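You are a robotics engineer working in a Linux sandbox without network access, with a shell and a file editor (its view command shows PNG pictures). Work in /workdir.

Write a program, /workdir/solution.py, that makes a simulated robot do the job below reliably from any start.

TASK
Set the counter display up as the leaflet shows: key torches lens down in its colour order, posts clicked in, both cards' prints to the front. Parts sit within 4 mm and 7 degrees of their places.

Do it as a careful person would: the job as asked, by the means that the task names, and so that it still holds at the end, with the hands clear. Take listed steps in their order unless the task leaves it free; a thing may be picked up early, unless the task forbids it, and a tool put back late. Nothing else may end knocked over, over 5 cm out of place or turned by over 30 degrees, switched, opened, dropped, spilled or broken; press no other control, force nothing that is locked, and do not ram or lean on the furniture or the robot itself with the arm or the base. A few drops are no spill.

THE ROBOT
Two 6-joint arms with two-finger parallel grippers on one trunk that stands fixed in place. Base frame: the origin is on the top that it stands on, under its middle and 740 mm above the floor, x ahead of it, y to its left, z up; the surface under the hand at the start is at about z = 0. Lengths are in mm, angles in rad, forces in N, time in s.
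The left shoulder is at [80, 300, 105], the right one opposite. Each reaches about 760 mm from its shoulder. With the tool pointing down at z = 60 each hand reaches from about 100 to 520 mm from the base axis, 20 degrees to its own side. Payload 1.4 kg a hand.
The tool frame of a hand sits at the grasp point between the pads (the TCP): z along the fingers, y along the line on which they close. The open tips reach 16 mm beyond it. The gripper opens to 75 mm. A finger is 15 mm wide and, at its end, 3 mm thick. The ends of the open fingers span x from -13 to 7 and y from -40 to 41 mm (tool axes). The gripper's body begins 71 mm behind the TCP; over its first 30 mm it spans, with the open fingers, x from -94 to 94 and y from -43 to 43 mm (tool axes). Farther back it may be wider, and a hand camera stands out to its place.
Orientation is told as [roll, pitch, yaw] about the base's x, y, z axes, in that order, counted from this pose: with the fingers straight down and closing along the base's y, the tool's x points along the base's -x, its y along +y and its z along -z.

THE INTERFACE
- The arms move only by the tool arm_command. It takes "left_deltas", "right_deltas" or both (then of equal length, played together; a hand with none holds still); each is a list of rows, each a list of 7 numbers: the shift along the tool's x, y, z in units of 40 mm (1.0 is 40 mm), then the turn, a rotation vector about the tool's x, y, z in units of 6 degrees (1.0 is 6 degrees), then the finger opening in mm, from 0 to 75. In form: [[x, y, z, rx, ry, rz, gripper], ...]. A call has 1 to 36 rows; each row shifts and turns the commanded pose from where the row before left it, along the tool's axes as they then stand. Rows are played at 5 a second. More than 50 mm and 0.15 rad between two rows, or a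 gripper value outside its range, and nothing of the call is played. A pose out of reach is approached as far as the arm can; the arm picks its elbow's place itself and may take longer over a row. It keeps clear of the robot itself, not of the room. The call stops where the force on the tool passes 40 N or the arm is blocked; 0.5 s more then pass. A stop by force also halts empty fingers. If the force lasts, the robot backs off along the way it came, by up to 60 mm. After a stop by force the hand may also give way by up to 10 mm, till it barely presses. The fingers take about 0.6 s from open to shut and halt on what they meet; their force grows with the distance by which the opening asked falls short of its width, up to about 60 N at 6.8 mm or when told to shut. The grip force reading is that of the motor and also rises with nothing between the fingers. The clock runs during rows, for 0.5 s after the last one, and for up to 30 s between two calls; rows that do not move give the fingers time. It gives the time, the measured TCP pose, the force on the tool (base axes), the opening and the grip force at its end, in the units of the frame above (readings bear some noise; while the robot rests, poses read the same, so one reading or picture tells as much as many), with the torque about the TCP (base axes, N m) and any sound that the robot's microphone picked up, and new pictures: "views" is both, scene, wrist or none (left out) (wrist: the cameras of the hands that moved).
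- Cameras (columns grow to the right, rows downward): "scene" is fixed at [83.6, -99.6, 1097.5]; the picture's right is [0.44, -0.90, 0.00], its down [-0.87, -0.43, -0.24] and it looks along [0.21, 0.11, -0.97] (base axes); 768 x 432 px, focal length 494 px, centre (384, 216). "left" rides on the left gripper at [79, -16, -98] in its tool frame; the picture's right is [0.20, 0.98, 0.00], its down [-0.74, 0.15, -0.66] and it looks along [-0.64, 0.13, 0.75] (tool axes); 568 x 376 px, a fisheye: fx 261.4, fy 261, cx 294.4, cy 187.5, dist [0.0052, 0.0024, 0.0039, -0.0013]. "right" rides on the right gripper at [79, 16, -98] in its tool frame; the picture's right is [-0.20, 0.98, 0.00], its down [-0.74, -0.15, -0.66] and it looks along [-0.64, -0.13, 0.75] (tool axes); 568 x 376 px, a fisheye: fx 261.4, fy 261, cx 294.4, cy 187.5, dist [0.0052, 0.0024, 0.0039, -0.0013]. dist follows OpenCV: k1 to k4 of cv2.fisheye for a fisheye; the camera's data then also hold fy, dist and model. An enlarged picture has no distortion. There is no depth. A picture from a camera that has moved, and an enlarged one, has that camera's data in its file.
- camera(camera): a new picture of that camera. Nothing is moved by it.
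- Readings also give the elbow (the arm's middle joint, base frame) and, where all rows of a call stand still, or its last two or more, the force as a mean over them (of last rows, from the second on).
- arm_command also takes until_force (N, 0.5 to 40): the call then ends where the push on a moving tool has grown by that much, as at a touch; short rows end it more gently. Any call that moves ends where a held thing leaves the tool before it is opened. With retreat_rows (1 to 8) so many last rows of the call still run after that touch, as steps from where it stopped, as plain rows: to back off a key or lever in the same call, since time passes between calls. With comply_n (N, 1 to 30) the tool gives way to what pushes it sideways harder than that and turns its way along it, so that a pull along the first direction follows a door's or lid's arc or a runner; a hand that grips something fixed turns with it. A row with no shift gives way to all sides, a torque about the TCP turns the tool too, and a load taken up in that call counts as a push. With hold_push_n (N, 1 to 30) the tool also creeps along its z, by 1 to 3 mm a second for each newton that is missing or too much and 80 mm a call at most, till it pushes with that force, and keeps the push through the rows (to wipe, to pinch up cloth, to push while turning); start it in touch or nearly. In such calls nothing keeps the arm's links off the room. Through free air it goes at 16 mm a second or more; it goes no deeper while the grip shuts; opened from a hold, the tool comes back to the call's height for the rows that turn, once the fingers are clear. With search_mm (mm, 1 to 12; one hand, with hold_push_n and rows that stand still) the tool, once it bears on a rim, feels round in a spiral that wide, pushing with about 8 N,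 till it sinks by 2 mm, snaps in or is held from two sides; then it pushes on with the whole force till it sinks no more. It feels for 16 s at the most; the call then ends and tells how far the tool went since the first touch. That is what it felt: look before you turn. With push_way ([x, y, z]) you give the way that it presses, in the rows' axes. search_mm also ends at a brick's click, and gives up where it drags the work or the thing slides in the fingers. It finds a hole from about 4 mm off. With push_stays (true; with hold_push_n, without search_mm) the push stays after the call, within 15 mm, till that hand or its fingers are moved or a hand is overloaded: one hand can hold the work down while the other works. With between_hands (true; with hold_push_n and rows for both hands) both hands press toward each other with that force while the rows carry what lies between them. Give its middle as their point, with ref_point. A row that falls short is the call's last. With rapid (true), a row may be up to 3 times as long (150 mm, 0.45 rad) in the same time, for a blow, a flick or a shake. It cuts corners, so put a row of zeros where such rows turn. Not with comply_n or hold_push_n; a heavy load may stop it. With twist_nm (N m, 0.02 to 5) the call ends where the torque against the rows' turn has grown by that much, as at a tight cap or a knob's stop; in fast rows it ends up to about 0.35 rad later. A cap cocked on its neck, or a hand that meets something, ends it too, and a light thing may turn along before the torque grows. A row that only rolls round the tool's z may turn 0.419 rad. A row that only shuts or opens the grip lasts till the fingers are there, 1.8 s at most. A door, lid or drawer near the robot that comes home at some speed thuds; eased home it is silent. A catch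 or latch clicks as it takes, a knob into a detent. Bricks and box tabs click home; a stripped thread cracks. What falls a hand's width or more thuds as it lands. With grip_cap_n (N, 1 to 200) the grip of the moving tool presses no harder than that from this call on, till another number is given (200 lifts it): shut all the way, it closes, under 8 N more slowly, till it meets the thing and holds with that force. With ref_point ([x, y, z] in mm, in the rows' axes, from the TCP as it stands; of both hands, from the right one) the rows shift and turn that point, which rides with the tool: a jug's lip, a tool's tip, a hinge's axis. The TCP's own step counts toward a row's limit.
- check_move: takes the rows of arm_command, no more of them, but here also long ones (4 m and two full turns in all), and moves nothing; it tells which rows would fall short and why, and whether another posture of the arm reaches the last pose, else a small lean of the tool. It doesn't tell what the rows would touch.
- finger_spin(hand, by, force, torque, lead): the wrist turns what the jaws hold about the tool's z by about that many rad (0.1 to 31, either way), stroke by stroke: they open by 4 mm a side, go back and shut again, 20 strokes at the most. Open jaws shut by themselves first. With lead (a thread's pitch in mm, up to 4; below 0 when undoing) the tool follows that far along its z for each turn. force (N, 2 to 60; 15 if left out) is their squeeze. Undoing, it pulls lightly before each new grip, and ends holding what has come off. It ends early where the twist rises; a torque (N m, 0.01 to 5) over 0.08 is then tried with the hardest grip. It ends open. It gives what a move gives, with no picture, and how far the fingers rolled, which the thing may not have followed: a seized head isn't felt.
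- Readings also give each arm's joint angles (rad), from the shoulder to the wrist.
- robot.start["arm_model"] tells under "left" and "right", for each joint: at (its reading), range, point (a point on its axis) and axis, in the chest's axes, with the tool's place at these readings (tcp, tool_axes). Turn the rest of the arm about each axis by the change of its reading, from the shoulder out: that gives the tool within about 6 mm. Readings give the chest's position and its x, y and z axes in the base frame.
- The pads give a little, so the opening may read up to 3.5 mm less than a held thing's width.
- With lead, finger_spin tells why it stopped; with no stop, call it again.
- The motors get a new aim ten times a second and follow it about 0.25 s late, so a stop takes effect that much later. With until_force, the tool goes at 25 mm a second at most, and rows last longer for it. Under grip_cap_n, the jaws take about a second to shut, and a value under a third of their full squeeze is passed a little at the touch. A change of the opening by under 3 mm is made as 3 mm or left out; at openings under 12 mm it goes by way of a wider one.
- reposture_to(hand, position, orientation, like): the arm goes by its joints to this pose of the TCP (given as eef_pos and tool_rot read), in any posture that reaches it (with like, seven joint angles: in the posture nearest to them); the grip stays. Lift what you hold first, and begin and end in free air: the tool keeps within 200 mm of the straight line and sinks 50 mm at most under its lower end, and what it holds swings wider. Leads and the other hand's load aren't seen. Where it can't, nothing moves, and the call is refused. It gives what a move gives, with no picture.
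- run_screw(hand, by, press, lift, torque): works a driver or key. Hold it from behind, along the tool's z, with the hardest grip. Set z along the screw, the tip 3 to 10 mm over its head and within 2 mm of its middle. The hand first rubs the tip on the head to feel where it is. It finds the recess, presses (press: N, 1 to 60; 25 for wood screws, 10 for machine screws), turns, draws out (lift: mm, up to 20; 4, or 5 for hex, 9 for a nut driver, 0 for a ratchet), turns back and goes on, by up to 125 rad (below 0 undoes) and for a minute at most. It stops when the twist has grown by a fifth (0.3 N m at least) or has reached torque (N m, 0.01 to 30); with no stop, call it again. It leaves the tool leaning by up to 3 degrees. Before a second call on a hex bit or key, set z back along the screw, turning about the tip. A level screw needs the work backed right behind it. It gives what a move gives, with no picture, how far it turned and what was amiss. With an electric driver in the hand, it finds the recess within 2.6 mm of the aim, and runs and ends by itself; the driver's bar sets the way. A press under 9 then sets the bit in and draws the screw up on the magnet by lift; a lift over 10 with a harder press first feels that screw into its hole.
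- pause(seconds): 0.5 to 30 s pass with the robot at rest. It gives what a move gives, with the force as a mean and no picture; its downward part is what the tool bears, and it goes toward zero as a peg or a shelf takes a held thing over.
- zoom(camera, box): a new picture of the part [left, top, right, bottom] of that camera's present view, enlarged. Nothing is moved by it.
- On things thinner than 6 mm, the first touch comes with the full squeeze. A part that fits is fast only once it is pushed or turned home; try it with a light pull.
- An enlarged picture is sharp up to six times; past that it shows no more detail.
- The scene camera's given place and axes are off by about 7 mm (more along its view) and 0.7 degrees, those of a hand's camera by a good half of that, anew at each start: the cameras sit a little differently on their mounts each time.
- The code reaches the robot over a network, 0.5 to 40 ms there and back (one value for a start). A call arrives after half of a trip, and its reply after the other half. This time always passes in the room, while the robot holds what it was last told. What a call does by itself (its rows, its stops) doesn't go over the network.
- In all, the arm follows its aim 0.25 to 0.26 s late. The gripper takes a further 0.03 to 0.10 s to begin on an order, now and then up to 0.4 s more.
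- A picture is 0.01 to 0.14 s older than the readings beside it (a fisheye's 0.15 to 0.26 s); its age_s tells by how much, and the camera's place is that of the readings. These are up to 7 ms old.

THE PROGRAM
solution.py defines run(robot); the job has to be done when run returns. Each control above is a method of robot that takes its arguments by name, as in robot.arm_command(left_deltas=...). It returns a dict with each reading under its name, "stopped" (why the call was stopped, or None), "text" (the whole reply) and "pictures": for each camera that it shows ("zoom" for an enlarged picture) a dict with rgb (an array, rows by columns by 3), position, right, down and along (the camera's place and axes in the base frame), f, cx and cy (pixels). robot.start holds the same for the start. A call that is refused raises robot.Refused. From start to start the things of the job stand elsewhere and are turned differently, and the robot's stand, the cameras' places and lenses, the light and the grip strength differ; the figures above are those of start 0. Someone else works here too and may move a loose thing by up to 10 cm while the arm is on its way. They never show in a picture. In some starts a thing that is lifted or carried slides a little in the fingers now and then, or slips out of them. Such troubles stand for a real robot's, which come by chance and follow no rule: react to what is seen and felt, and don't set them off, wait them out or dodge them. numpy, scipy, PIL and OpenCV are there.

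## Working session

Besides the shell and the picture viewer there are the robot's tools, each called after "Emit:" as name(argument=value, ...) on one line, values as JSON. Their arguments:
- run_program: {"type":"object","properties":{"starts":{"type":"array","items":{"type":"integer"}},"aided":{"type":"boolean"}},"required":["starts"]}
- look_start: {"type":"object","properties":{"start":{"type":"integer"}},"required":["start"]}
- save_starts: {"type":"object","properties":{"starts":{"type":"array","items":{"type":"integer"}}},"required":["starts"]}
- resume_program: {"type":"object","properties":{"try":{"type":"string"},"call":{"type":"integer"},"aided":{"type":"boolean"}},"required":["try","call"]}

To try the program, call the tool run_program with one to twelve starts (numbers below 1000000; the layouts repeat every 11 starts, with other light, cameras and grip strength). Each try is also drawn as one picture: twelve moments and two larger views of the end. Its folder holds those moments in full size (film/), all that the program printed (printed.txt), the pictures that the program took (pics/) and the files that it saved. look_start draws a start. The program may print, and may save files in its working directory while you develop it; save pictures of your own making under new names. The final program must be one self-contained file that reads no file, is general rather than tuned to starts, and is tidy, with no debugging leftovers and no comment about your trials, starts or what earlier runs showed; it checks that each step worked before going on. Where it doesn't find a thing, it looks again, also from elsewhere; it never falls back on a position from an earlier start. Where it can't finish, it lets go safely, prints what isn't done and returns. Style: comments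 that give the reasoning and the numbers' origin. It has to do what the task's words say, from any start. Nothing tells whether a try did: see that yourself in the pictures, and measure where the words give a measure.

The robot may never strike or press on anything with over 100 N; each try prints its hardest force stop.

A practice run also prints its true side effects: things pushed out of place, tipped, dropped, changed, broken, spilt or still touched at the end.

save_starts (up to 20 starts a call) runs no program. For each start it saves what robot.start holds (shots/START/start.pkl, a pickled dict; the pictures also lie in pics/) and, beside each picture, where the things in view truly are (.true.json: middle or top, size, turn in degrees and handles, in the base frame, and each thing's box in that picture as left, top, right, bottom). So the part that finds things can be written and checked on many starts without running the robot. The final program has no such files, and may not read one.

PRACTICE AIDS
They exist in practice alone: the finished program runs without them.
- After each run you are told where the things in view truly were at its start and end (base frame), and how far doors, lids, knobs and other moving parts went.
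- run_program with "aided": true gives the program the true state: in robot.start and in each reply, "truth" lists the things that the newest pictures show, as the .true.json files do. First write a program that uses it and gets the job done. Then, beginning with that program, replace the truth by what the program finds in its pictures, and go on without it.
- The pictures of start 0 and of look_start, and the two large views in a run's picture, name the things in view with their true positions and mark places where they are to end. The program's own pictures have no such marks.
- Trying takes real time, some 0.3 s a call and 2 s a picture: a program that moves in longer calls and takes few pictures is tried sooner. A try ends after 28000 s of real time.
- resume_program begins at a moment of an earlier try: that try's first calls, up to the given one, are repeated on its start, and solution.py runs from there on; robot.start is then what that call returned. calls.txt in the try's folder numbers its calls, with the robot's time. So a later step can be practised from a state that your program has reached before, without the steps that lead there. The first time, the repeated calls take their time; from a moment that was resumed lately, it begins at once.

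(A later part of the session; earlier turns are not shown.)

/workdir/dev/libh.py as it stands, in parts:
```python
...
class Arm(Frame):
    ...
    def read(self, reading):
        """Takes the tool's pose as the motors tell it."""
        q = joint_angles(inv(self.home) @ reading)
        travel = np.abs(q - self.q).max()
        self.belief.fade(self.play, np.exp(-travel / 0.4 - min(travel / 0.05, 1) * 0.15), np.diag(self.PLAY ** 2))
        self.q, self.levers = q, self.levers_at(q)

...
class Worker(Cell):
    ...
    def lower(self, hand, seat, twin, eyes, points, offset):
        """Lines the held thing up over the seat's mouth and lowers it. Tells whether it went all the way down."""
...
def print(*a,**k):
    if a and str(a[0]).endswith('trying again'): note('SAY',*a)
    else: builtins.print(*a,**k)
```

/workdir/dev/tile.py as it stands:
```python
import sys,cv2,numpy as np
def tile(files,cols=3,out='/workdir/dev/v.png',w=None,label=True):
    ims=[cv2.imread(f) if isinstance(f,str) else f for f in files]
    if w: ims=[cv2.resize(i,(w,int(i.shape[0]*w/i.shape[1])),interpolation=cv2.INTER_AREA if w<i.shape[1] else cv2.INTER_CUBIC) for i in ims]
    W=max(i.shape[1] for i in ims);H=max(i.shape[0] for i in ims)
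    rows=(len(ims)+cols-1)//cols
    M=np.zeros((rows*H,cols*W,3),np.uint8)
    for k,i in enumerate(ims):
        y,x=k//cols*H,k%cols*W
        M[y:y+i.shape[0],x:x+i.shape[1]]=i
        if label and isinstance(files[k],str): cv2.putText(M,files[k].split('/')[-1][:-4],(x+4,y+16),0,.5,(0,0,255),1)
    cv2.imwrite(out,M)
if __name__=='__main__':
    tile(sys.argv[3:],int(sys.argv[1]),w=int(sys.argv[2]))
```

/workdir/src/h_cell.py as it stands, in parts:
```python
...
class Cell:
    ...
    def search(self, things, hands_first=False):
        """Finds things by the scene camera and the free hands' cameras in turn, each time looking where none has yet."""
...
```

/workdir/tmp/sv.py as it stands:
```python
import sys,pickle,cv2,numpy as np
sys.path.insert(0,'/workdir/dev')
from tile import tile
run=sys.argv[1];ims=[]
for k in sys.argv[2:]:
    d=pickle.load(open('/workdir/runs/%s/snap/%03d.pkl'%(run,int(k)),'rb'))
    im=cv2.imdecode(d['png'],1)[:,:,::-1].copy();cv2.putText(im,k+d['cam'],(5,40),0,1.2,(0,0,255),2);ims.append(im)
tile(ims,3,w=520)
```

```bash
cd /workdir; cat src/g_hand.py
```

```text
# ----------------------------------------------------------------------------
# Moving a hand
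# ----------------------------------------------------------------------------
def pose_in(reply, side):
    T = shift(*reply[side + "_eef_pos"])
    T[:3, :3] = Rotation.from_euler("xyz", reply[side + "_tool_rot"]).as_matrix()
    return T @ POINTING_DOWN


def camera_in(picture):
    T = shift(*picture["position"])
    T[:3, :3] = Rotation.from_matrix(np.array([picture["right"], picture["down"], picture["along"]]).T).as_matrix()
    return T


def straight(A, B, pace, swing=0.12):
    """Poses from A to B, at most pace mm and swing rad apart."""
    distance, angle = apart(A, B)
    n = int(np.ceil(max(distance / pace, angle / swing, 1)))
    return [between(A, B, (k + 1) / n) for k in range(n)]


def released(width):
    """The opening that lets go: 4 mm a side, less for a card, which has the torches close behind it."""
    return np.minimum(width + np.minimum(width + 2, 8), 75)


class Hand(Arm):
    """An arm with its controls. It keeps the commanded pose, since rows count from there."""

    # A joint comes to rest this far behind its command (rad); measured on stairs of small steps.
    FRICTION = np.array([0.002, 0.0035, 0.002, 0.004, 0.0045, 0.0045])
    # The joints' springs (N m/rad), from the torques read while pressing.
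    STIFFNESS = np.array([80, 80, 80, 10, 10, 10])
    # Points whose travel stands for that of the whole hand.
    OUTLIERS = np.array([(0, 0, 0), (90, 0, -100), (-90, 0, -100), (-44, 0, -200)], float)

    def __init__(self, cell, side, start):
        foot = np.add(start["chest position"], start["arm_model"][side]["point"][0])
        super().__init__(cell.belief, side, shift(*foot[:2].round()))
        self.cell, self.aim, self.ordered = cell, pose_in(start, side), 75.0
        self.droop, self.held_width, self.failures, self.refusals = np.zeros(6), 0.0, 0, []
        self.seats = set()  # those that the held thing came from or is bound for
        # Drawn back and raised, the left arm also turned away from the work.
        self.rest = np.array([0.5 if side == "left" else 0.0, -0.65, 1.8, 1.25, 0, 0])
        self.take(start)

    def take(self, reply):
        self.read(pose_in(reply, self.side))
        self.opening = reply[self.side + "_gripper_width"]

    def bodies(self):
        """What the cameras see of the arm; the fingers come first."""
        fingers = [Fixture(shape, shift(y=side * self.opening / 2), self) for side, shape in zip((1, -1), FINGER_SHAPES)]
        return fingers + [Fixture(shape, np.eye(4), self) for shape in (WRIST_SHAPE, CAMERA_SHAPES[self.side])] + [
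            Fixture(shape, self.frames()[k]) for k, shape in LINK_SHAPES.items()]

    def load(self):
        return () if self.held is None else apply(self.held.local, self.held.kind.points)

    def grasp(self):
        """The present hold, told like one of a kind's grasps."""
        return inv(self.held.local), self.held_width, released(self.held_width), 0.0

    def emptied(self):
        return self.opening < max(self.held_width - 8, 0.4 * self.held_width)

    def command(self, poses, opening=None, **options):
        """Plays poses, given as the motors read them. Returns the last reply."""
        self.ordered = self.ordered if opening is None else float(np.clip(opening, 0, 75))
        for first in range(0, len(poses), 36):
            part = poses[first:first + 36]
            steps = [to_vector(inv(a) @ b) for a, b in zip([self.aim] + part, part)]
            rows = [[*map(float, d[:3] / 40), *map(float, d[3:] / (6 * DEG)), self.ordered] for d in steps]
            reply = self.cell.call("arm_command", **{self.side + "_deltas": rows}, **options)
            short = "out of reach" in reply["text"]
            if short:
                self.refusals.append(joint_angles(inv(self.home) @ part[-1]))
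            # After a stop, a row that fell short or a call that feels its way, the command is where the tool is.
            gave = reply["stopped"] or short or "hold_push_n" in options
            self.aim = self.reading(self.q) if gave else part[-1]
            if self.held is not None and self.emptied():
                raise Trouble(f"the {self.held.name} has left the {self.side} hand")
            if short or (reply["stopped"] and "until_force" not in options):
                raise Trouble(f"the {self.side} arm stopped short: {reply['stopped'] or 'out of reach'}")
        return reply

    def jaws(self, opening, squeeze=200):
        """Opens to that width, or shuts with that force."""
        self.command([self.aim] * 2, opening, grip_cap_n=squeeze)

    def aim_at(self, pose):
        """The command under which the tool comes to rest at this true pose, and the posture there."""
        q = self.posture(pose)
        if leeway(q) < -0.02:
            raise NoWay(f"the {self.side} arm cannot reach a pose")
        lead = self.droop + self.FRICTION * np.tanh((q - self.q) / 0.004)
        return self.reading(np.clip(q + lead, LOWEST, HIGHEST)), q

    def glide(self, pose, pace=20.0, free=True, **options):
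        """Goes straight to a true pose. In free air, what it misses by goes into the next aim."""
        aim, q = self.aim_at(pose)
        reply = self.command(straight(self.aim, aim, pace), **options)
        if free:
            self.droop = np.clip(self.droop + 0.6 * (q - self.q), -0.06, 0.06)
        return reply

    def pressing(self, q, point, force):
        """The command under which the hand, in the postures q, presses straight down at a point: each joint is
        told just so far beyond. A command that merely lay lower would also push sideways, enough to tip the display."""
        levers = [np.cross(T[..., :3, joint[1]], point - T[..., :3, 3])[..., 2] for T, joint in zip(self.frames_at(q), JOINTS)]
        return q - force * np.stack(levers, -1) / 1000 / self.STIFFNESS

    def strength(self, q, point):
        """The hardest such push (N). The robot takes an arm for blocked that is some 140 mm or 0.5 rad behind its command."""
        forces = np.arange(2, 47, 4)
        aims = np.array([self.pressing(q, point, force) for force in forces])
        lag = inv(self.reading(q)) @ self.reading(aims)
        able = (norm(lag[..., :3, 3], axis=-1) < 135) & (np.trace(lag, axis1=-2, axis2=-1) > 2 + 2 * np.cos(0.5)) & (leeway(aims) > -0.03)
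        return forces[np.maximum(able.cumprod(0).sum(0) - 1, 0)]

    def press(self, q, point, force):
        aim = self.reading(np.clip(self.pressing(q, point, force) + self.droop, LOWEST, HIGHEST))
        self.command(straight(self.aim, aim, 8) + [aim] * 2)

    def trace(self, postures):
        """Goes slowly through postures that lie close together."""
        poses = [self.aim]
        for pose in self.reading(np.clip(postures + self.droop, LOWEST, HIGHEST)):
            poses += straight(poses[-1], pose, 15, 0.08)
        self.command(poses[1:])

    def settle(self, pose, near, point=(0, 0, 0), axis=Z, tries=5):
        """Goes to a pose till a point of the tool is that near to its place, and twice as near across an axis."""
        for _ in range(tries):
            miss = apply(self.pose, point) - apply(pose, point)
            along = miss @ axis
            if norm(miss - along * axis) < near and abs(along) < 2 * near and apart(self.pose, pose)[1] < 0.015 * near:
                return
            self.glide(pose)

    def strides(self, a, b):
        """How far the hand goes (mm) between postures."""
        points = [apply(joint_frames(q)[6], self.OUTLIERS) for q in (a, b)]
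        return norm(points[0] - points[1], axis=-1).max(-1)

    def route(self, goal, obstacles, opening, margin=18.0):
        """Postures from here to the goal that keep the margin: the shortest way over a net of trial postures."""
        ends, load = np.array([self.q, goal]), self.load()
        at_ends = self.clearance(ends, obstacles, opening, load=load)

        def spare(q):
            # Close to an end the way needs little more room than the end itself has.
            needed = np.min([0.8 * min(gap, 1.25 * gap) - 1 + 0.2 * self.strides(q, end) for gap, end in zip(at_ends, ends)], 0)
            return np.minimum(self.clearance(q, obstacles, opening, load=load) - np.minimum(needed, margin),
                              leeway(q) - min(leeway(ends).min() - 0.01, 0.03))

        def leg(a, b):
            return np.linspace(a, b, 3 + int(np.abs(b - a) @ (500, 500, 400, 250, 200, 100) / 20))

        if spare(leg(*ends)).min() > 0:
            return ends
        random, tools = self.cell.random, self.frames_at(ends)[6]
        raised = [moved(T, way * d) for T in tools for way in (Z, -T[:3, 2]) for d in (15, 35, 60, 100, 150)]
        raised = self.posture(np.array(raised))
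        for count in (40, 100, 250):
            along = np.clip(random.uniform(-0.3, 1.3, (6 * count, 1)), 0, 1)
            nodes = ends[0] + along * (goal - ends[0]) + random.normal(size=(6 * count, 6)) * random.uniform(0.05, 0.6, (6 * count, 1))
            nodes = np.vstack([raised, nodes])
            nodes = nodes[leeway(nodes) > 0.02]
            nodes = np.vstack([ends, nodes[spare(nodes) > 0][:count]])
            lengths = norm((nodes[:, None] - nodes) * (1, 1, 1, 0.7, 0.7, 0.4), axis=2) + 0.05
            clear = set()
            for _ in range(4 * count):
                total, before = dijkstra(lengths, indices=0, return_predecessors=True)
                if not np.isfinite(total[1]):
                    break
                way = [1]
                while way[0]:
                    way.insert(0, before[way[0]])
                for a, b in zip(way, way[1:]):
                    if (a, b) not in clear and spare(leg(nodes[a], nodes[b])).min() <= 0:
                        lengths[a, b] = lengths[b, a] = np.inf
                        break
                    clear.add((a, b))
                else:
                    return nodes[way]
        raise NoWay(f"no free way for the {self.side} arm")

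    def make_room(self, postures, opening):
        """Parks the other arm if it is idle and in the way of these postures, turned aside if need be."""
        other = self.cell.other(self)

        def gap(q):
            return min(self.clearance(postures, Obstacles(other.blocks(q), -np.inf), opening, load=self.load()).min(), 30)

        if other.held is None and gap(other.q) < 30:
            rests = other.rest + np.outer((0, -0.5, 0.5, -1, 1), np.eye(6)[0])
            free = other.clearance(rests, Obstacles(self.cell.fixed_blocks()), other.opening) > 20
            rest = max(rests[free], key=lambda rest: gap(rest) // 10, default=other.rest)
            if np.abs(other.q - rest).max() > 0.1:
                other.travel(rest, yielding=True)

    def travel(self, goal, opening=None, yielding=False):
        """Goes to a posture round all that is known, more slowly where there is little room."""
        widest = max(opening or 0, self.opening)
        if not yielding:
            self.make_room(np.linspace(self.q, goal, 20), widest)
        obstacles = self.cell.obstacles(self, transit=True)
        way, poses = self.route(goal, obstacles, widest), []
        for a, b in zip(way, way[1:]):
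            q = np.linspace(a, b, 60)
            tools = self.reading(q)
            pace = np.clip(self.clearance(q[1:], obstacles, widest, load=self.load()) + 10, 15, 45)
            swing = Rotation.from_matrix(np.swapaxes(tools[1:, :3, :3], 1, 2) @ tools[:-1, :3, :3]).magnitude()
            rows = np.maximum.reduce([self.strides(q[1:], q[:-1]) / pace, swing / 0.13, np.full(59, np.abs(b - a).max() / 59 / 0.16)])
            rows = np.r_[0, np.cumsum(rows)] + 1e-9 * np.arange(60)
            # Half a row at each end of a leg eases the start and keeps the late arm from cutting the corner.
            at = np.linspace(0, rows[-1], 2 * int(np.ceil(rows[-1])) + 1)
            t = np.interp(np.r_[at[1::2], rows[-1]], rows, np.linspace(0, 1, 60))
            poses += list(self.reading(a + t[:, None] * (b - a)))
        self.command(straight(self.aim, poses[0], 20) + poses[1:], opening)
        self.droop = np.clip(goal - self.q - self.FRICTION * np.tanh((goal - way[-2]) / 0.004), -0.06, 0.06) * 0.7

    def park(self):
        self.travel(self.rest, yielding=True)

    def rise(self):
        """From the start straight up over the posts' height; the wrist gets that high only when it leans."""
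        self.glide(shift(*self.pose[:2, 3], 210) @ turn(z=self.q[0]) @ turn(y=-20 * DEG) @ POINTING_DOWN)

    def way_out(self, tool, opening):
        """The freest straight way (a vector) on which the open fingers come to a grasp or leave it."""
        self.make_room(self.posture(tool[None]), opening)
        obstacles, back = self.cell.obstacles(self), tool[:3, :3] @ FINGER_BACK
        # Straight back or up is best; else any way will do that keeps the fingers in their planes.
        ways = [back, Z, -tool[:3, 2], unit(Z - tool[:3, 2])] + [(tool @ turn(y=a * DEG))[:3, 2] for a in range(0, 360, 30)]
        options = []
        for (k, way), length in itertools.product(enumerate(ways), (28, 50)):
            q = self.posture(moved(tool, np.outer(np.linspace(0.15, 1, 7), way * length)))
            spare = leeway(q).min()
            if spare > min(0.01, leeway(self.posture(tool))):
                gaps = self.clearance(q, obstacles, opening, True)
                worth = min(gaps.min(), 3) * 2 + min(gaps[-1], 10) / 2 + min(gaps[-1], 25) / 8 + min(spare, 0.1) * 30 + length / 25
                options.append((worth - 1.5 * (k > 3), way * length))
        worth, way = max(options, key=lambda option: option[0], default=(-np.inf, None))
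        if worth < -20:
            raise NoWay(f"the {self.side} arm has no way in or out")
        return way

    def back_out(self):
        """Draws the open fingers back, farther if they are still beside something."""
        for _ in range(3):
            self.glide(moved(self.pose, self.way_out(self.pose, self.opening)), pace=10)
            if self.clearance(self.q[None], self.cell.obstacles(self), self.opening, True)[0] > 6:
                return
```

```bash
cd /workdir; tail -n 60 runs/041_start24/log.txt | cut -c1-220; tail -5 runs/041_start24/printed.txt | cut -c1-300; cat dev/dsum.py
```

```text
[198 c826 1979s]   fit right post match 0.73 surprise 0 n 322 moved 0.1/0.0
[198 c826 1980s]   fit right post match 0.71 surprise 0 n 323 moved 0.2/0.1
[198 c826 1980s]   fit right post match 0.70 surprise 0 n 324 moved 0.2/0.2
[198 c827 1980s]     glide right (446 -242 80 | -180 -54 87) miss [ 1.1  0.5 -0.8] 0.2 F [5.1, -4.7, -0.9] open 34.2
[198 c828 1981s]     glide right (446 -242 80 | -180 -54 87) miss [ 0.1 -0.5 -0.9] 0.2 F [-1.9, 0.7, 0.5] open 34.2
[198 c829 1982s] > press_home right
[198 c831 1986s]     press 16 F [-0.1, 0.8, 14.9] moved [-0.1 -1.1 -4.3] open 17.3
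[198 c832 1988s]     press 24 F [-0.4, 0.7, 22.6] moved [-0.3 -1.3 -6. ] open 17.3
[198 c833 1989s]     press 26 F [0.1, 0.2, 23.6] moved [-0.3 -1.5 -6.4] open 17.3
[198 c834 1993s]     press 2 F [-0.6, 0.8, 1.5] moved [-0.3 -0.  -0.8] open 17.3
[198 c834 1993s] > let_go right
[198 c835 1993s]     glide right (445 -242 79 | 180 -54 87) miss [0.3 0.6 1.2] 0.1 F [0.6, 0.3, 0.2] open 17.3
[198 c837 1996s]     glide right (443 -290 94 | 180 -54 87) miss [-2.3  0.8  1.2] 0.3 F [-1.8, 0.9, 0.8] open 27.2
[198 c837 1996s] leaflet True (512 -107 0 | -0 -0 -81) 
[198 c837 1996s] rack True (526 -469 -0 | 0 -0 -92) 
[198 c837 1996s] base True (344 -285 0 | -0 -0 -3) vs truth [-3.5  2.1  0. ] yaw 0.1 tilt 0
[198 c837 1996s] tall step True (345 -264 10 | -0 -0 -3) vs truth [-4.4  2.4 -0.4] yaw 0.2 tilt 0
[198 c837 1996s] low step True (342 -314 10 | -1 -0 -3) vs truth [-3.8  2.  -0.5] yaw 180.0 tilt 0
[198 c837 1996s] red torch True (171 111 13 | 101 -75 96) vs truth [-5.2  1.6  0.3]
[198 c837 1996s] yellow torch True (246 -140 13 | 101 -75 101) vs truth [ 19.3 -17.    0.3]
[198 c837 1996s] green torch True (123 -75 13 | 101 -75 98) vs truth [-4.9  1.1  0.3]
[198 c837 1996s] purple torch True (217 42 13 | 101 -75 77) vs truth [-5.9  1.8  0.3]
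[198 c837 1996s] red torch True (381 -10 13 | 101 -75 78) vs truth [-5.5  2.7  0.3]
[198 c837 1996s] yellow torch True (354 -130 13 | 101 -75 108) vs truth [-13.  -52.9   0.3]
[198 c837 1996s] green torch True (347 116 13 | 101 -75 72) vs truth [-5.8  2.2  0.3]
[198 c837 1996s] purple torch True (370 48 13 | 101 -75 82) vs truth [-5.5  2.5  0.3]
[198 c837 1996s] cap True (446 114 -0 | 0 -0 67) vs truth [-6.4  2.5 -0. ] yaw 0.6 tilt 0
[198 c837 1996s] cap True (295 198 -0 | -0 -0 16) vs truth [-6.5  2.5 -0. ] yaw 0.2 tilt 0
[198 c837 1996s] post True (247 -221 10 | -0 -0 -3) vs truth [-3.5  2.2 -0.5] yaw -180.0 tilt 0
[198 c837 1996s] post True (446 -231 12 | -0 -0 -3) vs truth [196.4  -8.    1.5] yaw -179.9 tilt 0
[198 c837 1996s] header card True (578 -471 6 | 1 -0 -92) vs truth [-5.5  4.4 -0. ] yaw 0.9 tilt 5
[198 c837 1996s] price card True (526 -469 6 | 0 -0 -92) vs truth [-3.3  3.3 -0. ] yaw 0.9 tilt 0
[198 c837 1996s] > withdraw
[198 c837 1996s] > put_all_down
[198 c837 1996s] > park left
[198 c838 1999s] > park right
[198 c839 2000s] > return_rack
[198 c839 2000s] > withdraw
[198 c839 2000s] > put_all_down
[198 c839 2000s] > park left
[198 c840 2001s] > park right
[198 c841 2001s] leaflet True (512 -107 0 | -0 -0 -81) 
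[198 c841 2001s] rack True (526 -469 -0 | 0 -0 -92) 
[198 c841 2001s] base True (344 -285 0 | -0 -0 -3) vs truth [-3.5  2.1  0. ] yaw 0.1 tilt 0
[198 c841 2001s] tall step True (345 -264 10 | -0 -0 -3) vs truth [-4.4  2.4 -0.4] yaw 0.2 tilt 0
[198 c841 2001s] low step True (342 -314 10 | -1 -0 -3) vs truth [-3.8  2.  -0.5] yaw 180.0 tilt 0
[198 c841 2001s] red torch True (171 111 13 | 101 -75 96) vs truth [-5.2  1.6  0.3]
[198 c841 2001s] yellow torch True (246 -140 13 | 101 -75 101) vs truth [ 19.3 -17.    0.3]
[198 c841 2001s] green torch True (123 -75 13 | 101 -75 98) vs truth [-4.9  1.1  0.3]
[198 c841 2001s] purple torch True (217 42 13 | 101 -75 77) vs truth [-5.9  1.8  0.3]
[198 c841 2001s] red torch True (381 -10 13 | 101 -75 78) vs truth [-5.5  2.7  0.3]
[198 c841 2001s] yellow torch True (354 -130 13 | 101 -75 108) vs truth [-13.  -52.9   0.3]
[198 c841 2001s] green torch True (347 116 13 | 101 -75 72) vs truth [-5.8  2.2  0.3]
[198 c841 2001s] purple torch True (370 48 13 | 101 -75 82) vs truth [-5.5  2.5  0.3]
[198 c841 2001s] cap True (446 114 -0 | 0 -0 67) vs truth [-6.4  2.5 -0. ] yaw 0.6 tilt 0
[198 c841 2001s] cap True (295 198 -0 | -0 -0 16) vs truth [-6.5  2.5 -0. ] yaw 0.2 tilt 0
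[198 c841 2001s] post True (247 -221 10 | -0 -0 -3) vs truth [-3.5  2.2 -0.5] yaw -180.0 tilt 0
[198 c841 2001s] post True (446 -231 12 | -0 -0 -3) vs truth [196.4  -8.    1.5] yaw -179.9 tilt 0
[198 c841 2001s] header card True (578 -471 6 | 1 -0 -92) vs truth [-5.5  4.4 -0. ] yaw 0.9 tilt 5
[198 c841 2001s] price card True (526 -469 6 | 0 -0 -92) vs truth [-3.3  3.3 -0. ] yaw 0.9 tilt 0
GAVE UP the post could not be brought to its place
Not in place: green torch, purple torch, red torch, yellow torch, red torch, yellow torch, green torch, purple torch, post, header card, cap, cap, price card
real 2001 s; misses 0.1/1 0.4/0 0.1/0 2.0/0
"""python3 dev/dsum.py RUN [STARTS]: what followed each injected drop"""
import sys,glob,re,itertools
run=sys.argv[1];want=sys.argv[2:]
for d in sorted(glob.glob('/workdir/runs/%s_start*'%run),key=lambda d:int(d.split('start')[-1])):
    k=d.split('start')[-1]
    if want and k not in want: continue
    L=open(d+'/log.txt').read().split('\n');print('== start',k)
    on=False;out=[]
    for l in L:
        if 'DROP' in l: on=True
        if on and ('SAY' in l or 'DROP' in l or ' PLAN ' in l or 'DONE' in l or (' rec ' in l and 'True' in l) or 'STATE end' in l): out.append(l)
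    last=None;n=0
    for l in out:
        key=l.split("] ",1)[-1][:38]
        if key==last: n+=1;continue
        if n: print('      x',n+1)
        n=0;last=key;print('  ',l[:135])
    if n: print('      x',n+1)
```

```bash
cd /workdir; grep -n "c2[89][0-9] \|c3[0-3][0-9] " runs/041_start24/log.txt | grep -v "fit \|glide" | cut -c1-200 | head -50; for k in 24 25 30 31; do echo == $k; grep -c "press_home" runs/041_start$k/log.txt; grep "press [0-9]" runs/041_start$k/log.txt | awk '{print $5}' | sort -n | uniq -c | tr '\n' ' '; echo; done; cat src/i_plan.py
```

```text
384:[125 c281 730s] > let_go left
390:[126 c285 737s]   UNSEEN post
391:[126 c285 737s] STATE 285
392:[126 c285 737s] PLAN post right set in cost 3.7 at (295 168 64 | -22 -50 113) 
393:[126 c285 737s] > set_in right
399:[128 c289 750s] > second_eye right
400:[128 c290 752s] > lower right
430:[132 c302 790s] < lower True
431:[132 c302 790s] > press_home right
432:[132 c304 794s]     press 16 F [0.2, -0.5, 15.0] moved [-1.6 -0.  -2.4] open 13.1
433:[132 c305 796s]     press 24 F [-0.6, 0.3, 19.5] moved [-3.9 -0.4 -5.9] open 13.1
434:[132 c306 797s]     press 30 F [0.9, 0.4, 27.5] moved [-4.   0.4 -9.7] open 13.1
435:[132 c307 801s]     press 2 F [-2.8, -1.9, 0.0] moved [-0.4  1.1 -0.5] open 13.1
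436:[132 c307 801s] > let_go right
449:[134 c312 815s]   UNSEEN post
450:[134 c312 815s] STATE 312
451:[134 c312 815s] > press_anew post
452:[134 c312 816s] > grip right post
463:[136 c317 832s]   UNSEEN post
466:[136 c320 836s] > press_home right
467:[136 c322 840s]     press 16 F [-1.0, 0.3, 14.3] moved [-1.2 -0.7 -2.1] open 13.1
468:[136 c323 842s]     press 24 F [-2.4, -0.7, 20.9] moved [-3.3 -0.4 -6.6] open 13.1
469:[136 c324 844s]     press 32 F [-0.9, -0.2, 28.6] moved [-4.  -0.2 -9.8] open 13.4
470:[136 c325 846s]     press 34 F [0.2, -0.1, 30.7] moved [ -4.1  -0.4 -10.1] open 13.4
471:[136 c326 851s]     press 2 F [-0.9, -0.2, 3.0] moved [ 0.3 -0.4 -0.3] open 13.4
472:[136 c326 851s] > let_go right
475:[136 c329 855s] > press_anew post
476:[136 c329 856s] > grip right post
487:[138 c334 872s]   UNSEEN post
489:[138 c336 876s] > press_home right
490:[138 c338 880s]     press 16 F [-0.9, -0.1, 14.7] moved [-1.7  0.7 -2.5] open 13.4
491:[138 c339 882s]     press 24 F [-0.1, 0.1, 22.3] moved [-3.9 -0.  -5.5] open 13.4
== 24
34
     34 2      34 16      34 24       2 26       9 30      22 32      20 34       2 38 
== 25
37
     37 2      37 16      37 24       1 26      36 32       2 34      34 40       6 42       3 46 
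== 30
37
     37 2      36 16      36 24       1 26       5 30      30 32       4 38      26 40       1 42      19 46 
== 31
4
      4 2       4 16       3 24       1 26       2 32       1 38       1 40 
# ----------------------------------------------------------------------------
# Choosing hands and grasps
# ----------------------------------------------------------------------------
class Seat:
    """Where a part belongs: its pose on a parent, how deep it goes in there, other parts that guide it, and
    how high above its place a catch holds it till it is pressed."""

    def __init__(self, parent, local, depth, guides=(), catch=0.0):
        self.parent, self.local, self.depth, self.guides, self.catch = parent, local, depth, guides, catch
        self.clicked = False

    @property
    def pose(self):
        return self.parent.pose @ self.local

    def miss(self, thing):
        """How far a thing's middle and its turn are off."""
        middle = shift(*thing.shape.centre)
        return min((apart(self.pose @ twin @ middle, thing.pose @ middle) for twin in thing.kind.twins), key=lambda m: m[1])

    def receive(self, thing):
        slack = CAUGHT if self.catch else SPUN if thing.shape.smooth else LIFTED
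        spun = yaw_of(inv(self.pose) @ thing.pose) * thing.shape.smooth
        thing.put(self.pose @ shift(z=self.catch * (not self.clicked)) @ turn(z=spun), slack / 2, slack, self.parent)
        thing.seat = self

    def holds(self, thing, distance, angle):
        fast = self.clicked or not self.catch
        return thing.seat is self and thing.known and fast and all(np.less(self.miss(thing), (distance, angle * DEG)))


def shortfall(value, least, ample):
    """A cost that is 0 from ample on, grows to 4 at least, and bars what lies under that."""
    return np.where(value > least, 4 * (np.maximum(ample - value, 0) / (ample - least)) ** 2, np.inf)


def room(kind, poses, blocks):
    """The gap between a thing at these poses and some blocks, up to 150 mm."""
    return Obstacles(blocks, -np.inf).clearance(apply(poses, kind.points), 0, 150)


class Plan:
    """The next step that brings a thing toward its seat.

    Working back from the seat, it keeps for each hand and grasp the cost of finishing and the step that begins
    it: setting the thing in, handing it over, or laying it on the table to take it anew. A torch lies on the
    flats by which it has to be set in, and many parts lie out of the reach of the hand that sets them.
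    After a failure, chance costs up to whim keep it from trying the same again."""

    def __init__(self, cell, thing, whim=0.0, without=()):
        self.cell, self.thing, self.whim = cell, thing, whim
        self.holder = thing.parent if isinstance(thing.parent, Hand) else None
        self.grasps = thing.kind.grasps + (thing.kind.makeshifts if self.holder is None else [self.holder.grasp()])
        self.tools, self.widths, self.openings, costs = map(np.array, zip(*self.grasps))
        self.blocks = cell.fixed_blocks() + cell.thing_blocks([thing, *without])
        self.obstacles = Obstacles(self.blocks)
        own = Obstacles(placed(inv(thing.pose), [b for member in cell.group(thing) for b in member.blocks()]), -np.inf)
        self.costs = {}
        for hand in cell.hands.values():
            gaps = np.minimum(hand.hand_clearance(self.tools, own, self.openings, True),
                              hand.hand_clearance(self.tools, own, self.widths + 8, True))
            self.costs[hand] = np.where(gaps > 1, costs + whim * cell.random.random(len(costs)), np.inf)
            if self.holder:
                self.costs[hand][-1] = 0 if hand is self.holder else np.inf

    def access(self, hand, poses, lift, openings):
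        """What it costs to have the thing at each pose in each grasp, and lifted from there (poses x grasps)."""
        tools = np.asarray(poses)[:, None] @ self.tools
        able = np.isfinite(self.costs[hand]) & (apply(tools, (-44, 0, -100))[..., 2] > 50)
        q = hand.posture(np.array([tools[able], moved(tools[able], lift * Z)]))
        costs, openings = shortfall(leeway(q).min(0), 0.03, 0.25), np.broadcast_to(openings, able.shape)[able]
        for refused in hand.refusals:
            costs += 8 * (np.abs(q[0] - refused).max(1) < 0.2)
        reached = np.flatnonzero(np.isfinite(costs))
        for k in np.array_split(reached, range(1000, len(reached), 1000)) if len(reached) else ():
            costs[k] += shortfall(np.minimum(hand.clearance(q[0, k], self.obstacles, openings[k], True),
                                             hand.clearance(q[1, k], self.obstacles, openings[k]) + 1), 0.8, 6)
        result = np.full(able.shape, np.inf)
        result[able] = costs
        return result + self.whim * self.cell.random.random((len(result), 1))

    def taking(self, hand, poses, lift=30):
        return self.access(hand, poses, lift, self.openings) + self.costs[hand]

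    def leaving(self, hand, poses, lift=30):
        return self.access(hand, poses, lift, released(self.widths))

    def picking(self, hand):
        """What each grasp costs where the thing is now. Where room is short, the fingers open less."""
        poses, lift = [self.thing.pose], self.thing.seat.depth + 15 if self.thing.seat else 30
        return np.minimum(self.taking(hand, poses, lift), self.leaving(hand, poses, lift) + self.costs[hand] + 3)[0]

    def weakness(self, hand, poses):
        """A cost for the grasps in which the hand can't press hard on the thing at these poses."""
        q = np.nan_to_num(hand.posture(np.asarray(poses)[:, None] @ self.tools))
        return (46 - hand.strength(q, poses[0][:3, 3])) / 6

    def offer(self, hand, costs, step):
        """Keeps the best of some ways to finish (ways x grasps) where they beat the ones known."""
        for grasp in np.flatnonzero(costs.min(0) < self.finish[hand]):
            way = costs[:, grasp].argmin()
            self.finish[hand][grasp], self.steps[hand][grasp] = costs[way, grasp], step(way)

    def handovers(self, giver, taker, wanted):
        """Tries poses in the air between the arms, for the taker's best grasps and the giver's wanted ones."""
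        random, worth = self.cell.random, self.finish[taker] + self.costs[taker]
        if not (wanted.any() and np.isfinite(worth).any()):
            return
        tools = moved(np.tile(np.eye(4), (2500, 1, 1)), random.uniform((150, -110, 90), (340, 110, 210), (2500, 3)))
        tools[:, :3, :3] = Rotation.from_quat(random.normal(size=(2500, 4))).as_matrix()
        back = shift(*40 * FINGER_BACK)
        costs = shortfall(leeway(taker.posture(np.array([tools, tools @ back]))).min(0), 0.05, 0.3)
        tools, costs = tools[np.isfinite(costs)], costs[np.isfinite(costs)]
        for second in [k for k in np.argsort(worth)[:8] if np.isfinite(worth[k])]:
            hand = Obstacles(placed(self.tools[second], taker.hand_blocks(self.openings[second])), -np.inf)
            pair = shortfall(giver.hand_clearance(self.tools, hand, released(self.widths), True), 3, 12)
            firsts, poses = np.flatnonzero(np.isfinite(pair) & wanted), tools @ inv(self.tools[second])
            held = poses[:, None] @ self.tools[firsts]
            q = giver.posture(np.array([held, held @ back]))
            total = np.full((len(poses), len(self.tools)), np.inf)
            total[:, firsts] = shortfall(leeway(q).min(0), 0.05, 0.3) + costs[:, None] + pair[firsts] + worth[second] + 4
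            # The rest of the arms is checked only for the best few poses of each grasp.
            checked = np.full(total.shape, np.inf)
            for k, first in enumerate(firsts):
                best = [way for way in np.argsort(total[:, first])[:6] if total[way, first] < self.finish[giver][first]]
                if best:
                    gaps = np.minimum(giver.clearance(q[0, best, k], self.obstacles, 75),
                                      taker.clearance(taker.posture(tools[best]), self.obstacles, 75))
                    checked[best, first] = total[best, first] + shortfall(gaps, 15, 35)
            self.offer(giver, checked, lambda way: ("hand over", poses[way], self.grasps[second]))

    def set_downs(self):
        """Tries free places on the table, in each rest in which the thing is no more than twice as high as wide."""
        kind, random, finish = self.thing.kind, self.cell.random, {hand: costs.copy() for hand, costs in self.finish.items()}
        for rest, oddness in zip(kind.rests, kind.oddness):
            size = np.ptp(apply(rest, kind.shape.box), axis=0)
            if size[2] > 2 * size[:2].min():
                continue
            x, y, yaw = random.uniform((150, -450, 0), (470, 450, 2 * np.pi), (900, 3)).T
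            poses = on_table(x, y, yaw) @ shift(*-apply(rest, kind.shape.centre)[:2]) @ rest
            costs = shortfall(room(kind, poses, self.blocks), 20, 55) + 10 * oddness + 6
            best = np.argsort(costs)[:min(200, np.isfinite(costs).sum())]
            if len(best):
                poses, costs = poses[best], costs[best]
                costs += np.min([(self.taking(hand, poses) + finish[hand]).min(1) for hand in finish], 0)
                for hand in finish:
                    self.offer(hand, self.leaving(hand, poses) + costs[:, None], lambda way: ("lay down", poses[way]))

    def aim_for(self, seat):
        """Begins with the grasps in which a hand can set the thing in directly."""
        twins, flats = self.thing.kind.twins, self.thing.kind.flats
        unsteady = np.zeros(len(self.tools)) if flats is None else 30.0 * (np.abs(self.tools[:, :3, 1] @ flats) < 0.9)
        if self.holder:
            unsteady[-1] += 6 * self.holder.failures
        self.finish, self.steps = {hand: np.full(len(self.tools), np.inf) for hand in self.costs}, {hand: {} for hand in self.costs}
        for hand in self.costs:
            poses = [seat.pose @ twin for twin in twins]
            costs = self.leaving(hand, poses, seat.depth + 12) + unsteady + (self.weakness(hand, poses) if seat.catch else 0)
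            self.offer(hand, costs, lambda way: ("set in", seat, twins[way]))

    def next_step(self, seat):
        """The hand, and what it is to do: (hand, "take", grasp) or the step that begins the cheapest finish."""
        thing, hands = self.thing, list(self.costs)
        if self.holder:
            begin = {hand: np.r_[np.full(len(self.tools) - 1, np.inf), self.costs[hand][-1]] for hand in hands}
        else:
            begin = {hand: self.picking(hand) for hand in hands}
        # A makeshift is worth following up only if it reaches the thing where it is now.
        for hand in hands:
            self.costs[hand][(np.arange(len(self.tools)) >= len(thing.kind.grasps)) & np.isinf(begin[hand])] = np.inf
        self.aim_for(seat)
        # Each round lets the thing change hands or grasps once more; that is worth it only while the way is dear.
        for limit in (7, 16, 26, np.inf):
            hand = min(hands, key=lambda hand: (begin[hand] + self.finish[hand]).min())
            grasp = (begin[hand] + self.finish[hand]).argmin()
            self.cost = begin[hand][grasp] + self.finish[hand][grasp]
            if self.cost < limit:
                return (hand, *(self.steps[hand][grasp] if self.holder else ("take", self.grasps[grasp])))
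            if limit < 20:
                for giver, taker in (hands, hands[::-1]):
                    self.handovers(giver, taker, np.isfinite(begin[giver] if limit < 10 else self.costs[giver]))
            if 10 < limit < np.inf:
                self.set_downs()
        raise NoWay(f"no grasp brings the {thing.name} to its place")
```

```bash
cd /workdir; cat > tmp/ps.py <<'E'
import sys,glob,re
for run in sys.argv[1:]:
  for d in sorted(glob.glob('runs/%s*'%run)):
    L=open(d+'/log.txt').read().split('\n');out=[];g=''
    for i,l in enumerate(L):
        if ' glide ' in l: g=l
        if '> press_home' in l:
            P=[];j=i+1
            while ' press ' in L[j] or 'heard' in L[j].lower() or 'STOP' in L[j]: P.append(L[j]);j+=1
            pr=[p for p in P if re.search(r'press \d',p) and 'press 2 ' not in p]
            m=re.search(r'glide (\w+) (\(.*?\))',g)
            if pr: out.append('%s %s %s'%(m[1][0],m[2],re.sub(r'.*press ','',pr[-1])))
    print(d[5:],len(out))
    for o in out[:int(4)]: print('    ',o)
E
python3 tmp/ps.py 037_start13 041_start24 041_start25 041_start30 041_start31 041_start23 041_start28 2>&1 | cut -c1-150; grep -n "def post_kind" -A28 src/d_parts.py; grep -n "def pinches" -A48 src/d_parts.py
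```

```text
037_start132 2
     r (180 -68 151 | -179 23 -76) 16 F [0.1, -1.2, 13.7] moved [-1.1 -1.7 -2.7] open 17.2
     r (368 -18 151 | -180 24 -166) 24 F [1.2, 1.5, 20.8] moved [-3.8 -0.9 -7.8] open 13.2
037_start133 2
     r (239 -94 151 | 180 36 -90) 24 F [1.3, 0.0, 19.4] moved [-1.5 -3.7 -8.3] open 17.4
     r (439 -92 150 | -180 49 -90) 24 F [0.5, 0.2, 22.4] moved [-3.1 -2.8 -7.5] open 17.4
037_start134 2
     r (243 -209 152 | -180 36 -96) 32 F [1.5, 0.7, 26.4] moved [-2.5 -2.1 -7.2] open 17.0
     r (442 -234 104 | -180 45 -96) 24 F [0.2, 0.9, 22.3] moved [-2.5 -2.6 -5.9] open 17.4
037_start135 3
     r (254 -190 151 | -179 23 -109) 32 F [0.3, 0.3, 24.6] moved [-3.9 -2.3 -7.6] open 17.5
     r (443 -254 148 | -179 48 -108) 30 F [0.1, 0.5, 25.3] moved [ -3.1  -3.  -11.9] open 17.5
     r (441 -247 157 | 180 12 162) 32 F [-0.2, -0.3, 25.9] moved [ -0.8  -0.7 -10.8] open 13.3
037_start136 2
     l (314 94 149 | -180 48 83) 24 F [-0.3, -0.3, 19.6] moved [-1.9  3.6 -7.2] open 13.2
     r (283 -110 151 | 180 24 173) 32 F [-0.6, 0.2, 26.2] moved [-4.1 -1.4 -9.3] open 17.5
037_start137 2
     r (434 -310 151 | 180 23 -157) 16 F [-1.7, -1.2, 12.7] moved [-1.5  0.  -3.2] open 13.3
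     r (248 -390 151 | -179 59 -156) 30 F [4.1, 1.2, 26.4] moved [-3.9  1.3 -7.6] open 13.3
037_start138 2
     r (456 -316 101 | -179 45 102) 24 F [-0.6, -0.4, 19.8] moved [-1.2  2.5 -6. ] open 17.6
     r (261 -360 148 | -180 36 102) 24 F [2.1, 2.8, 20.2] moved [-3.3  1.4 -5.6] open 17.4
037_start139 2
     r (228 -170 152 | 180 24 -115) 32 F [-1.4, 0.7, 25.5] moved [-4.4 -1.9 -7.1] open 17.4
     r (409 -254 149 | -179 24 -115) 16 F [1.8, -0.4, 13.9] moved [-1.5 -0.4 -3. ] open 17.4
041_start24 34
     r (247 -232 122 | 179 -51 87) 24 F [-0.1, -0.4, 22.7] moved [-1.5 -1.5 -5. ] open 17.0
     r (441 -231 151 | 180 24 177) 30 F [0.9, 0.4, 27.5] moved [-4.   0.4 -9.7] open 13.1
     r (442 -231 156 | -180 24 177) 34 F [0.2, -0.1, 30.7] moved [ -4.1  -0.4 -10.1] open 13.4
     r (442 -231 156 | -180 24 177) 34 F [-0.3, 0.4, 30.7] moved [ -4.3   0.1 -10.2] open 13.4
041_start25 37
     r (253 -199 111 | -179 -53 70) 26 F [-0.1, 1.8, 24.0] moved [ 1.1 -3.2 -6.8] open 16.9
     r (257 -189 156 | 180 24 -110) 40 F [0.7, 1.6, 33.9] moved [-3.7 -3.5 -7.6] open 17.2
     r (261 -184 156 | 180 24 -111) 42 F [-0.2, 1.6, 37.3] moved [-5.8 -4.  -7.8] open 17.2
     r (259 -177 156 | 180 24 159) 40 F [-0.5, -0.5, 33.9] moved [-5.6 -0.4 -7.8] open 13.2
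041_start30 36
     r (461 -134 156 | 180 24 -141) 30 F [0.0, 0.2, 24.1] moved [ -3.2  -0.1 -13.3] open 13.3
     r (461 -134 156 | 180 24 -141) 30 F [-0.5, -1.1, 23.7] moved [ -3.3  -0.8 -13.6] open 13.3
     r (459 -123 104 | 180 -54 -51) 26 F [-0.8, -1.1, 23.3] moved [ -0.5   3.7 -11.2] open 17.3
     r (461 -134 156 | 180 24 -141) 30 F [1.2, 0.9, 25.1] moved [ -3.6  -0.8 -13.7] open 13.3
041_start31 4
     l (308 51 152 | -180 24 177) 16 F [-0.3, -0.8, 14.0] moved [-2.1 -0.3 -3.4] open 17.4
     r (300 -161 99 | -180 -66 87) 26 F [-0.1, 0.8, 23.2] moved [-0.9 -1.  -6.2] open 13.3
     r (300 -154 156 | -180 24 -94) 40 F [0.7, 0.5, 33.8] moved [-5.3 -1.2 -8.8] open 13.3
     r (301 -153 155 | -180 36 -94) 38 F [-1.1, 0.1, 34.0] moved [ -3.5  -3.4 -10. ] open 13.3
041_start23 3
     l (227 -101 152 | -180 24 91) 30 F [0.0, 0.8, 26.1] moved [  0.9   4.7 -11.3] open 17.5
     r (427 -111 114 | 180 -75 92) 22 F [1.9, -0.4, 22.0] moved [-0.1  0.6 -6.3] open 17.2
     r (422 -100 156 | -180 24 -178) 32 F [-0.1, 0.3, 28.7] moved [ -4.2  -2.3 -11.3] open 13.2
041_start28 2
     r (441 -312 96 | -179 76 107) 24 F [2.1, -0.5, 21.8] moved [-0.3  1.9 -7.4] open 17.4
     r (248 -365 103 | 179 -54 -73) 24 F [0.1, -1.2, 21.9] moved [ 0.2  2.3 -5.5] open 17.1
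171:def post_kind():
172-    top = POST_LENGTH
173-    lips = [[(x * hx, s * y, z) for x in (1, -1) for hx, y, z in (
174-        (9, 2.1, GROOVE_FOOT), (9, 7, GROOVE_FOOT), (9, 7, top - 3), (9, 2.1, top - 3), (8, 6, top), (8, 3.65, top))] for s in (1, -1)]
175-    web = [(x * hx, s * 2.1, z) for x in (1, -1) for s in (1, -1) for hx, z in ((3.1, GROOVE_FOOT), (3.1, top - 3.2), (1.55, top))]
176-    shape = Shape(painted([box((-9, 9), (-7, 7), (0, GROOVE_FOOT)), web] + lips, "white"))
177-    grasps, makeshifts = [], []
178-    for closing, across, width in ((X, Y, 18), (Y, X, 14)):
179-        # From a lean of 36 degrees on, the post's foot is out of the camera's view.
180-        for leans, cost in ((LEANS[:6], 0), (LEANS[6:] + (75,), 1.5)):
181-            grasps += pinches((0, 0, top - 16), closing, -Z, width, 10, leans, cost)
182-        for side in (across, -across):
183-            grasps += pinches((0, 0, 85), closing, side, width, 3.5, LEANS, 2)
184-            # A fallen post may lie close to other things, which leave only its upper edges or one end free.
185-            for z, depth in itertools.product((12, 35, 60, 85, 105, 125, 145), (2, -3)):
186-                makeshifts += pinches((0, 0, z), closing, side, width, depth, (-36, -15, 0, 15, 36), 3 + abs(z - 75) / 15 - depth / 3)
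187-    return Kind("post", shape, [block((-9, 9), (-7, 7), (0, top))],
188-                lying(shape, np.eye(4), ON_SIDES[0], turn(y=np.pi / 2)), grasps, 40, BOTH_WAYS,
189-                makeshifts=makeshifts, slants=[spin(axis, angle * DEG) for axis in (0, 1) for angle in (-65, -35, 35, 65)])
190-
191-
192-def card_kind(name, hx, height, prints):
193-    """A card with the patches of its print, (colour, corners), on the side toward -y."""
194-    face = [(s * x, z) for s in (1, -1) for x, z in ((hx - 2.5, 0), (hx, 4), (hx, height))]
195-    pieces = [Piece([(x, y, z) for x, z in face for y in (-1.5, 1.5)], "white")]
196-    pieces += [Piece([(x, y, z) for x, z in corners for y in (-1.52 - 0.01 * k, -1.4)], colour)
197-               for k, (colour, corners) in enumerate(prints)]
198-    shape = Shape(pieces)
199-    depth = height / 10
57:def pinches(at, closing, approach, width, depth, leans, cost=0.0, room=8.0):
58-    """Grasps (tool pose, width, opening, cost) that take a spot depth mm behind the fingertips.
59-
60-    A positive lean tilts the hand toward its camera. The finger is a wedge whose middle runs 20 degrees off
61-    the tool's z, so a lean near that centres it on the spot and gives the camera its best view."""
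62-    pad = shift(*(-FINGER_BACK * depth - (1, 0, TIP)))
63-    return [(from_axes(sign * np.array(closing), approach, np.array(at, float)) @ turn(y=-lean * DEG) @ pad,
64-             width, min(width + 2 * room, 75), cost + ((lean - 15) / (35 if lean > 15 else 25)) ** 2)
65-            for sign in (1, -1) for lean in leans]
66-
67-
68-def level(angle):
69-    return np.array([np.cos(angle * DEG), np.sin(angle * DEG), 0])
70-
71-
72-def lying(shape, *turns):
73-    """The poses in which a shape rests on the table after these turns."""
74-    return [moved(T, -Z * apply(T, shape.corners)[:, 2].min()) for T in turns]
75-
76-
77-class Kind:
78-    """One sort of part: how it looks, what room it takes, how it rests and how it may be taken."""
79-
80-    def __init__(self, name, shape, blocks, rests=(np.eye(4),), grasps=(), squeeze=25, twins=(np.eye(4),), signs=None,
81-                 flats=None, makeshifts=(), slants=()):
82-        self.name, self.shape, self.blocks, self.rests = name, shape, blocks, list(rests)
83-        # If flats is given, it is steady enough to be set in only with the pads closing along that axis.
84-        self.grasps, self.squeeze, self.twins, self.flats = list(grasps), squeeze, twins, flats
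85-        # Further grasps, which serve only to get it out of an awkward place.
86-        self.makeshifts = list(makeshifts)
87-        # Further poses in which it may end after a fall, leaning on something or standing on an edge.
88-        self.slants = lying(shape, *slants)
89-        # It is sought by the colours in signs and by a rough shape. It most likely rests in the first way.
90-        self.oddness = [0.0] + [0.2 if T[2, 2] ** 2 > 0.9 else 0.1 for T in rests[1:]]
91-        self.yaws = (0, 360)
92-        colour = shape.pieces[0].colour
93-        self.signs = signs or (("white", "grey") if colour in ("white", "grey") else (colour,))
94-        self.sketch = shape if len(shape.pieces) < 12 else outline_of(blocks, colour)
95-        # Points along the blocks' edges, for the room that it needs while it is carried.
96-        points = []
97-        for T, size in blocks:
98-            for k in range(3):
99-                spans = [(-h, h) for h in size[:3]]
100-                spans[k] = np.linspace(-size[k], size[k], 2 + int(size[k] / 15))
101-                points.append(apply(T, box(*spans)))
102-        self.points = np.unique(np.vstack(points).round(3), axis=0)
103-
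104-
105-LEANS = (-45, -30, -15, 0, 12, 24, 36, 48, 60)
```

```bash
cd /workdir; for k in 24 25 30 31; do echo == $k; grep -i "heard\|snap\|click" runs/041_start$k/log.txt runs/041_start$k/calls.txt | head -5 | cut -c1-200; grep "DONE post\|DROP post" runs/041_start$k/log.txt | cut -c1-160; grep "post True" runs/041_start$k/log.txt | tail -2| cut -c1-160; done; grep -n "UNSEEN" -B12 -A3 dev/hooks.py | head -60; python3 tmp/sv.py 041_start24 133 134 135 136 137 138
```

```text
== 24
runs/041_start24/log.txt:[88 c173 393s]   >> arm_command None ['heard: thud']
runs/041_start24/log.txt:[102 c213 505s]   >> arm_command None ['heard: snap']
[88 c173 393s] DROP post (398 -210 99 | 7 0 -27)
[104 c219 515s] DONE post miss 0.1 0.1 vs truth [-4.1  2.2 -0.5] yaw -178.9 tilt 0
[106 c229 533s] DROP post (543 -345 110 | 8 0 -40)
[198 c841 2001s] post True (247 -221 10 | -0 -0 -3) vs truth [-3.5  2.2 -0.5] yaw -180.0 tilt 0
[198 c841 2001s] post True (446 -231 12 | -0 -0 -3) vs truth [196.4  -8.    1.5] yaw -179.9 tilt 0
== 25
[83 c158 359s] DROP post (414 -423 54 | 1 1 -89)
[178 c856 1787s] post True (299 -165 12 | 0 0 -30) vs truth [-2.   4.5  1.5] yaw 179.8 tilt 180
[178 c856 1787s] post True (401 -663 6 | -0 0 -95) vs truth [ 100.4 -493.2   -4.5] yaw 115.2 tilt 180
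== 30
runs/041_start30/log.txt:[286 c526 1742s]   >> arm_command None ['heard: snap']
runs/041_start30/log.txt:[289 c539 1768s]   >> arm_command None ['heard: thud']
[93 c175 430s] DROP post (450 -117 39 | -0 -0 -136)
[286 c530 1750s] DONE post miss 0.0 0.0 vs truth [-12.2  -0.2  -0.5] yaw -179.4 tilt 0
[289 c539 1768s] DROP post (312 -255 62 | 0 1 -141)
[410 c1225 2894s] post True (466 -135 11 | -0 0 -138) vs truth [-21.5  -4.    0.6] yaw -179.1 tilt 0
[410 c1225 2894s] post True (316 -267 12 | 0 0 -139) vs truth [-170.9 -136.2    1.5] yaw -179.6 tilt 0
== 31
runs/041_start31/log.txt:[147 c305 790s]   >> arm_command None ['heard: snap']
[116 c232 516s] DROP post (316 53 60 | 0 -0 -94)
[149 c311 799s] DONE post miss 0.0 0.0 vs truth [-7.1 -0.4 -0.5] yaw 0.5 tilt 0
[152 c325 814s] DROP post (454 -149 51 | -2 0 -74)
[231 c631 1609s] post True (320 48 10 | 0 0 -95) vs truth [-10.5  12.   -0.5] yaw 2.7 tilt 0
[231 c631 1609s] post True (299 -151 12 | 0 -0 -96) vs truth [ -31.  -187.3    1.6] yaw 2.4 tilt 0
117-    _br(s,thing,seat);d,a=seat.miss(thing);note('DONE',thing.name,'miss %.1f %.1f'%(d,a/DEG),versus(thing))
118-Worker.bring=_bring
119-for _n in('take','set_in','hand_over','lay_down'):
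120-    def _w(f):
121-        def g(s,*a,**k):
122-            r=f(s,*a,**k);save();note('STATE',Dev.calls);return r
123-        return g
124-    setattr(Worker,_n,_w(getattr(Worker,_n)))
125-
126-_fo=Cell.follow
127-def _follow(s,view,things,*a):
128-    r=_fo(s,view,things,*a)
129:    if not r: note('  UNSEEN',things[0].name)
130-    return r
131-Cell.follow=_follow
132-
```

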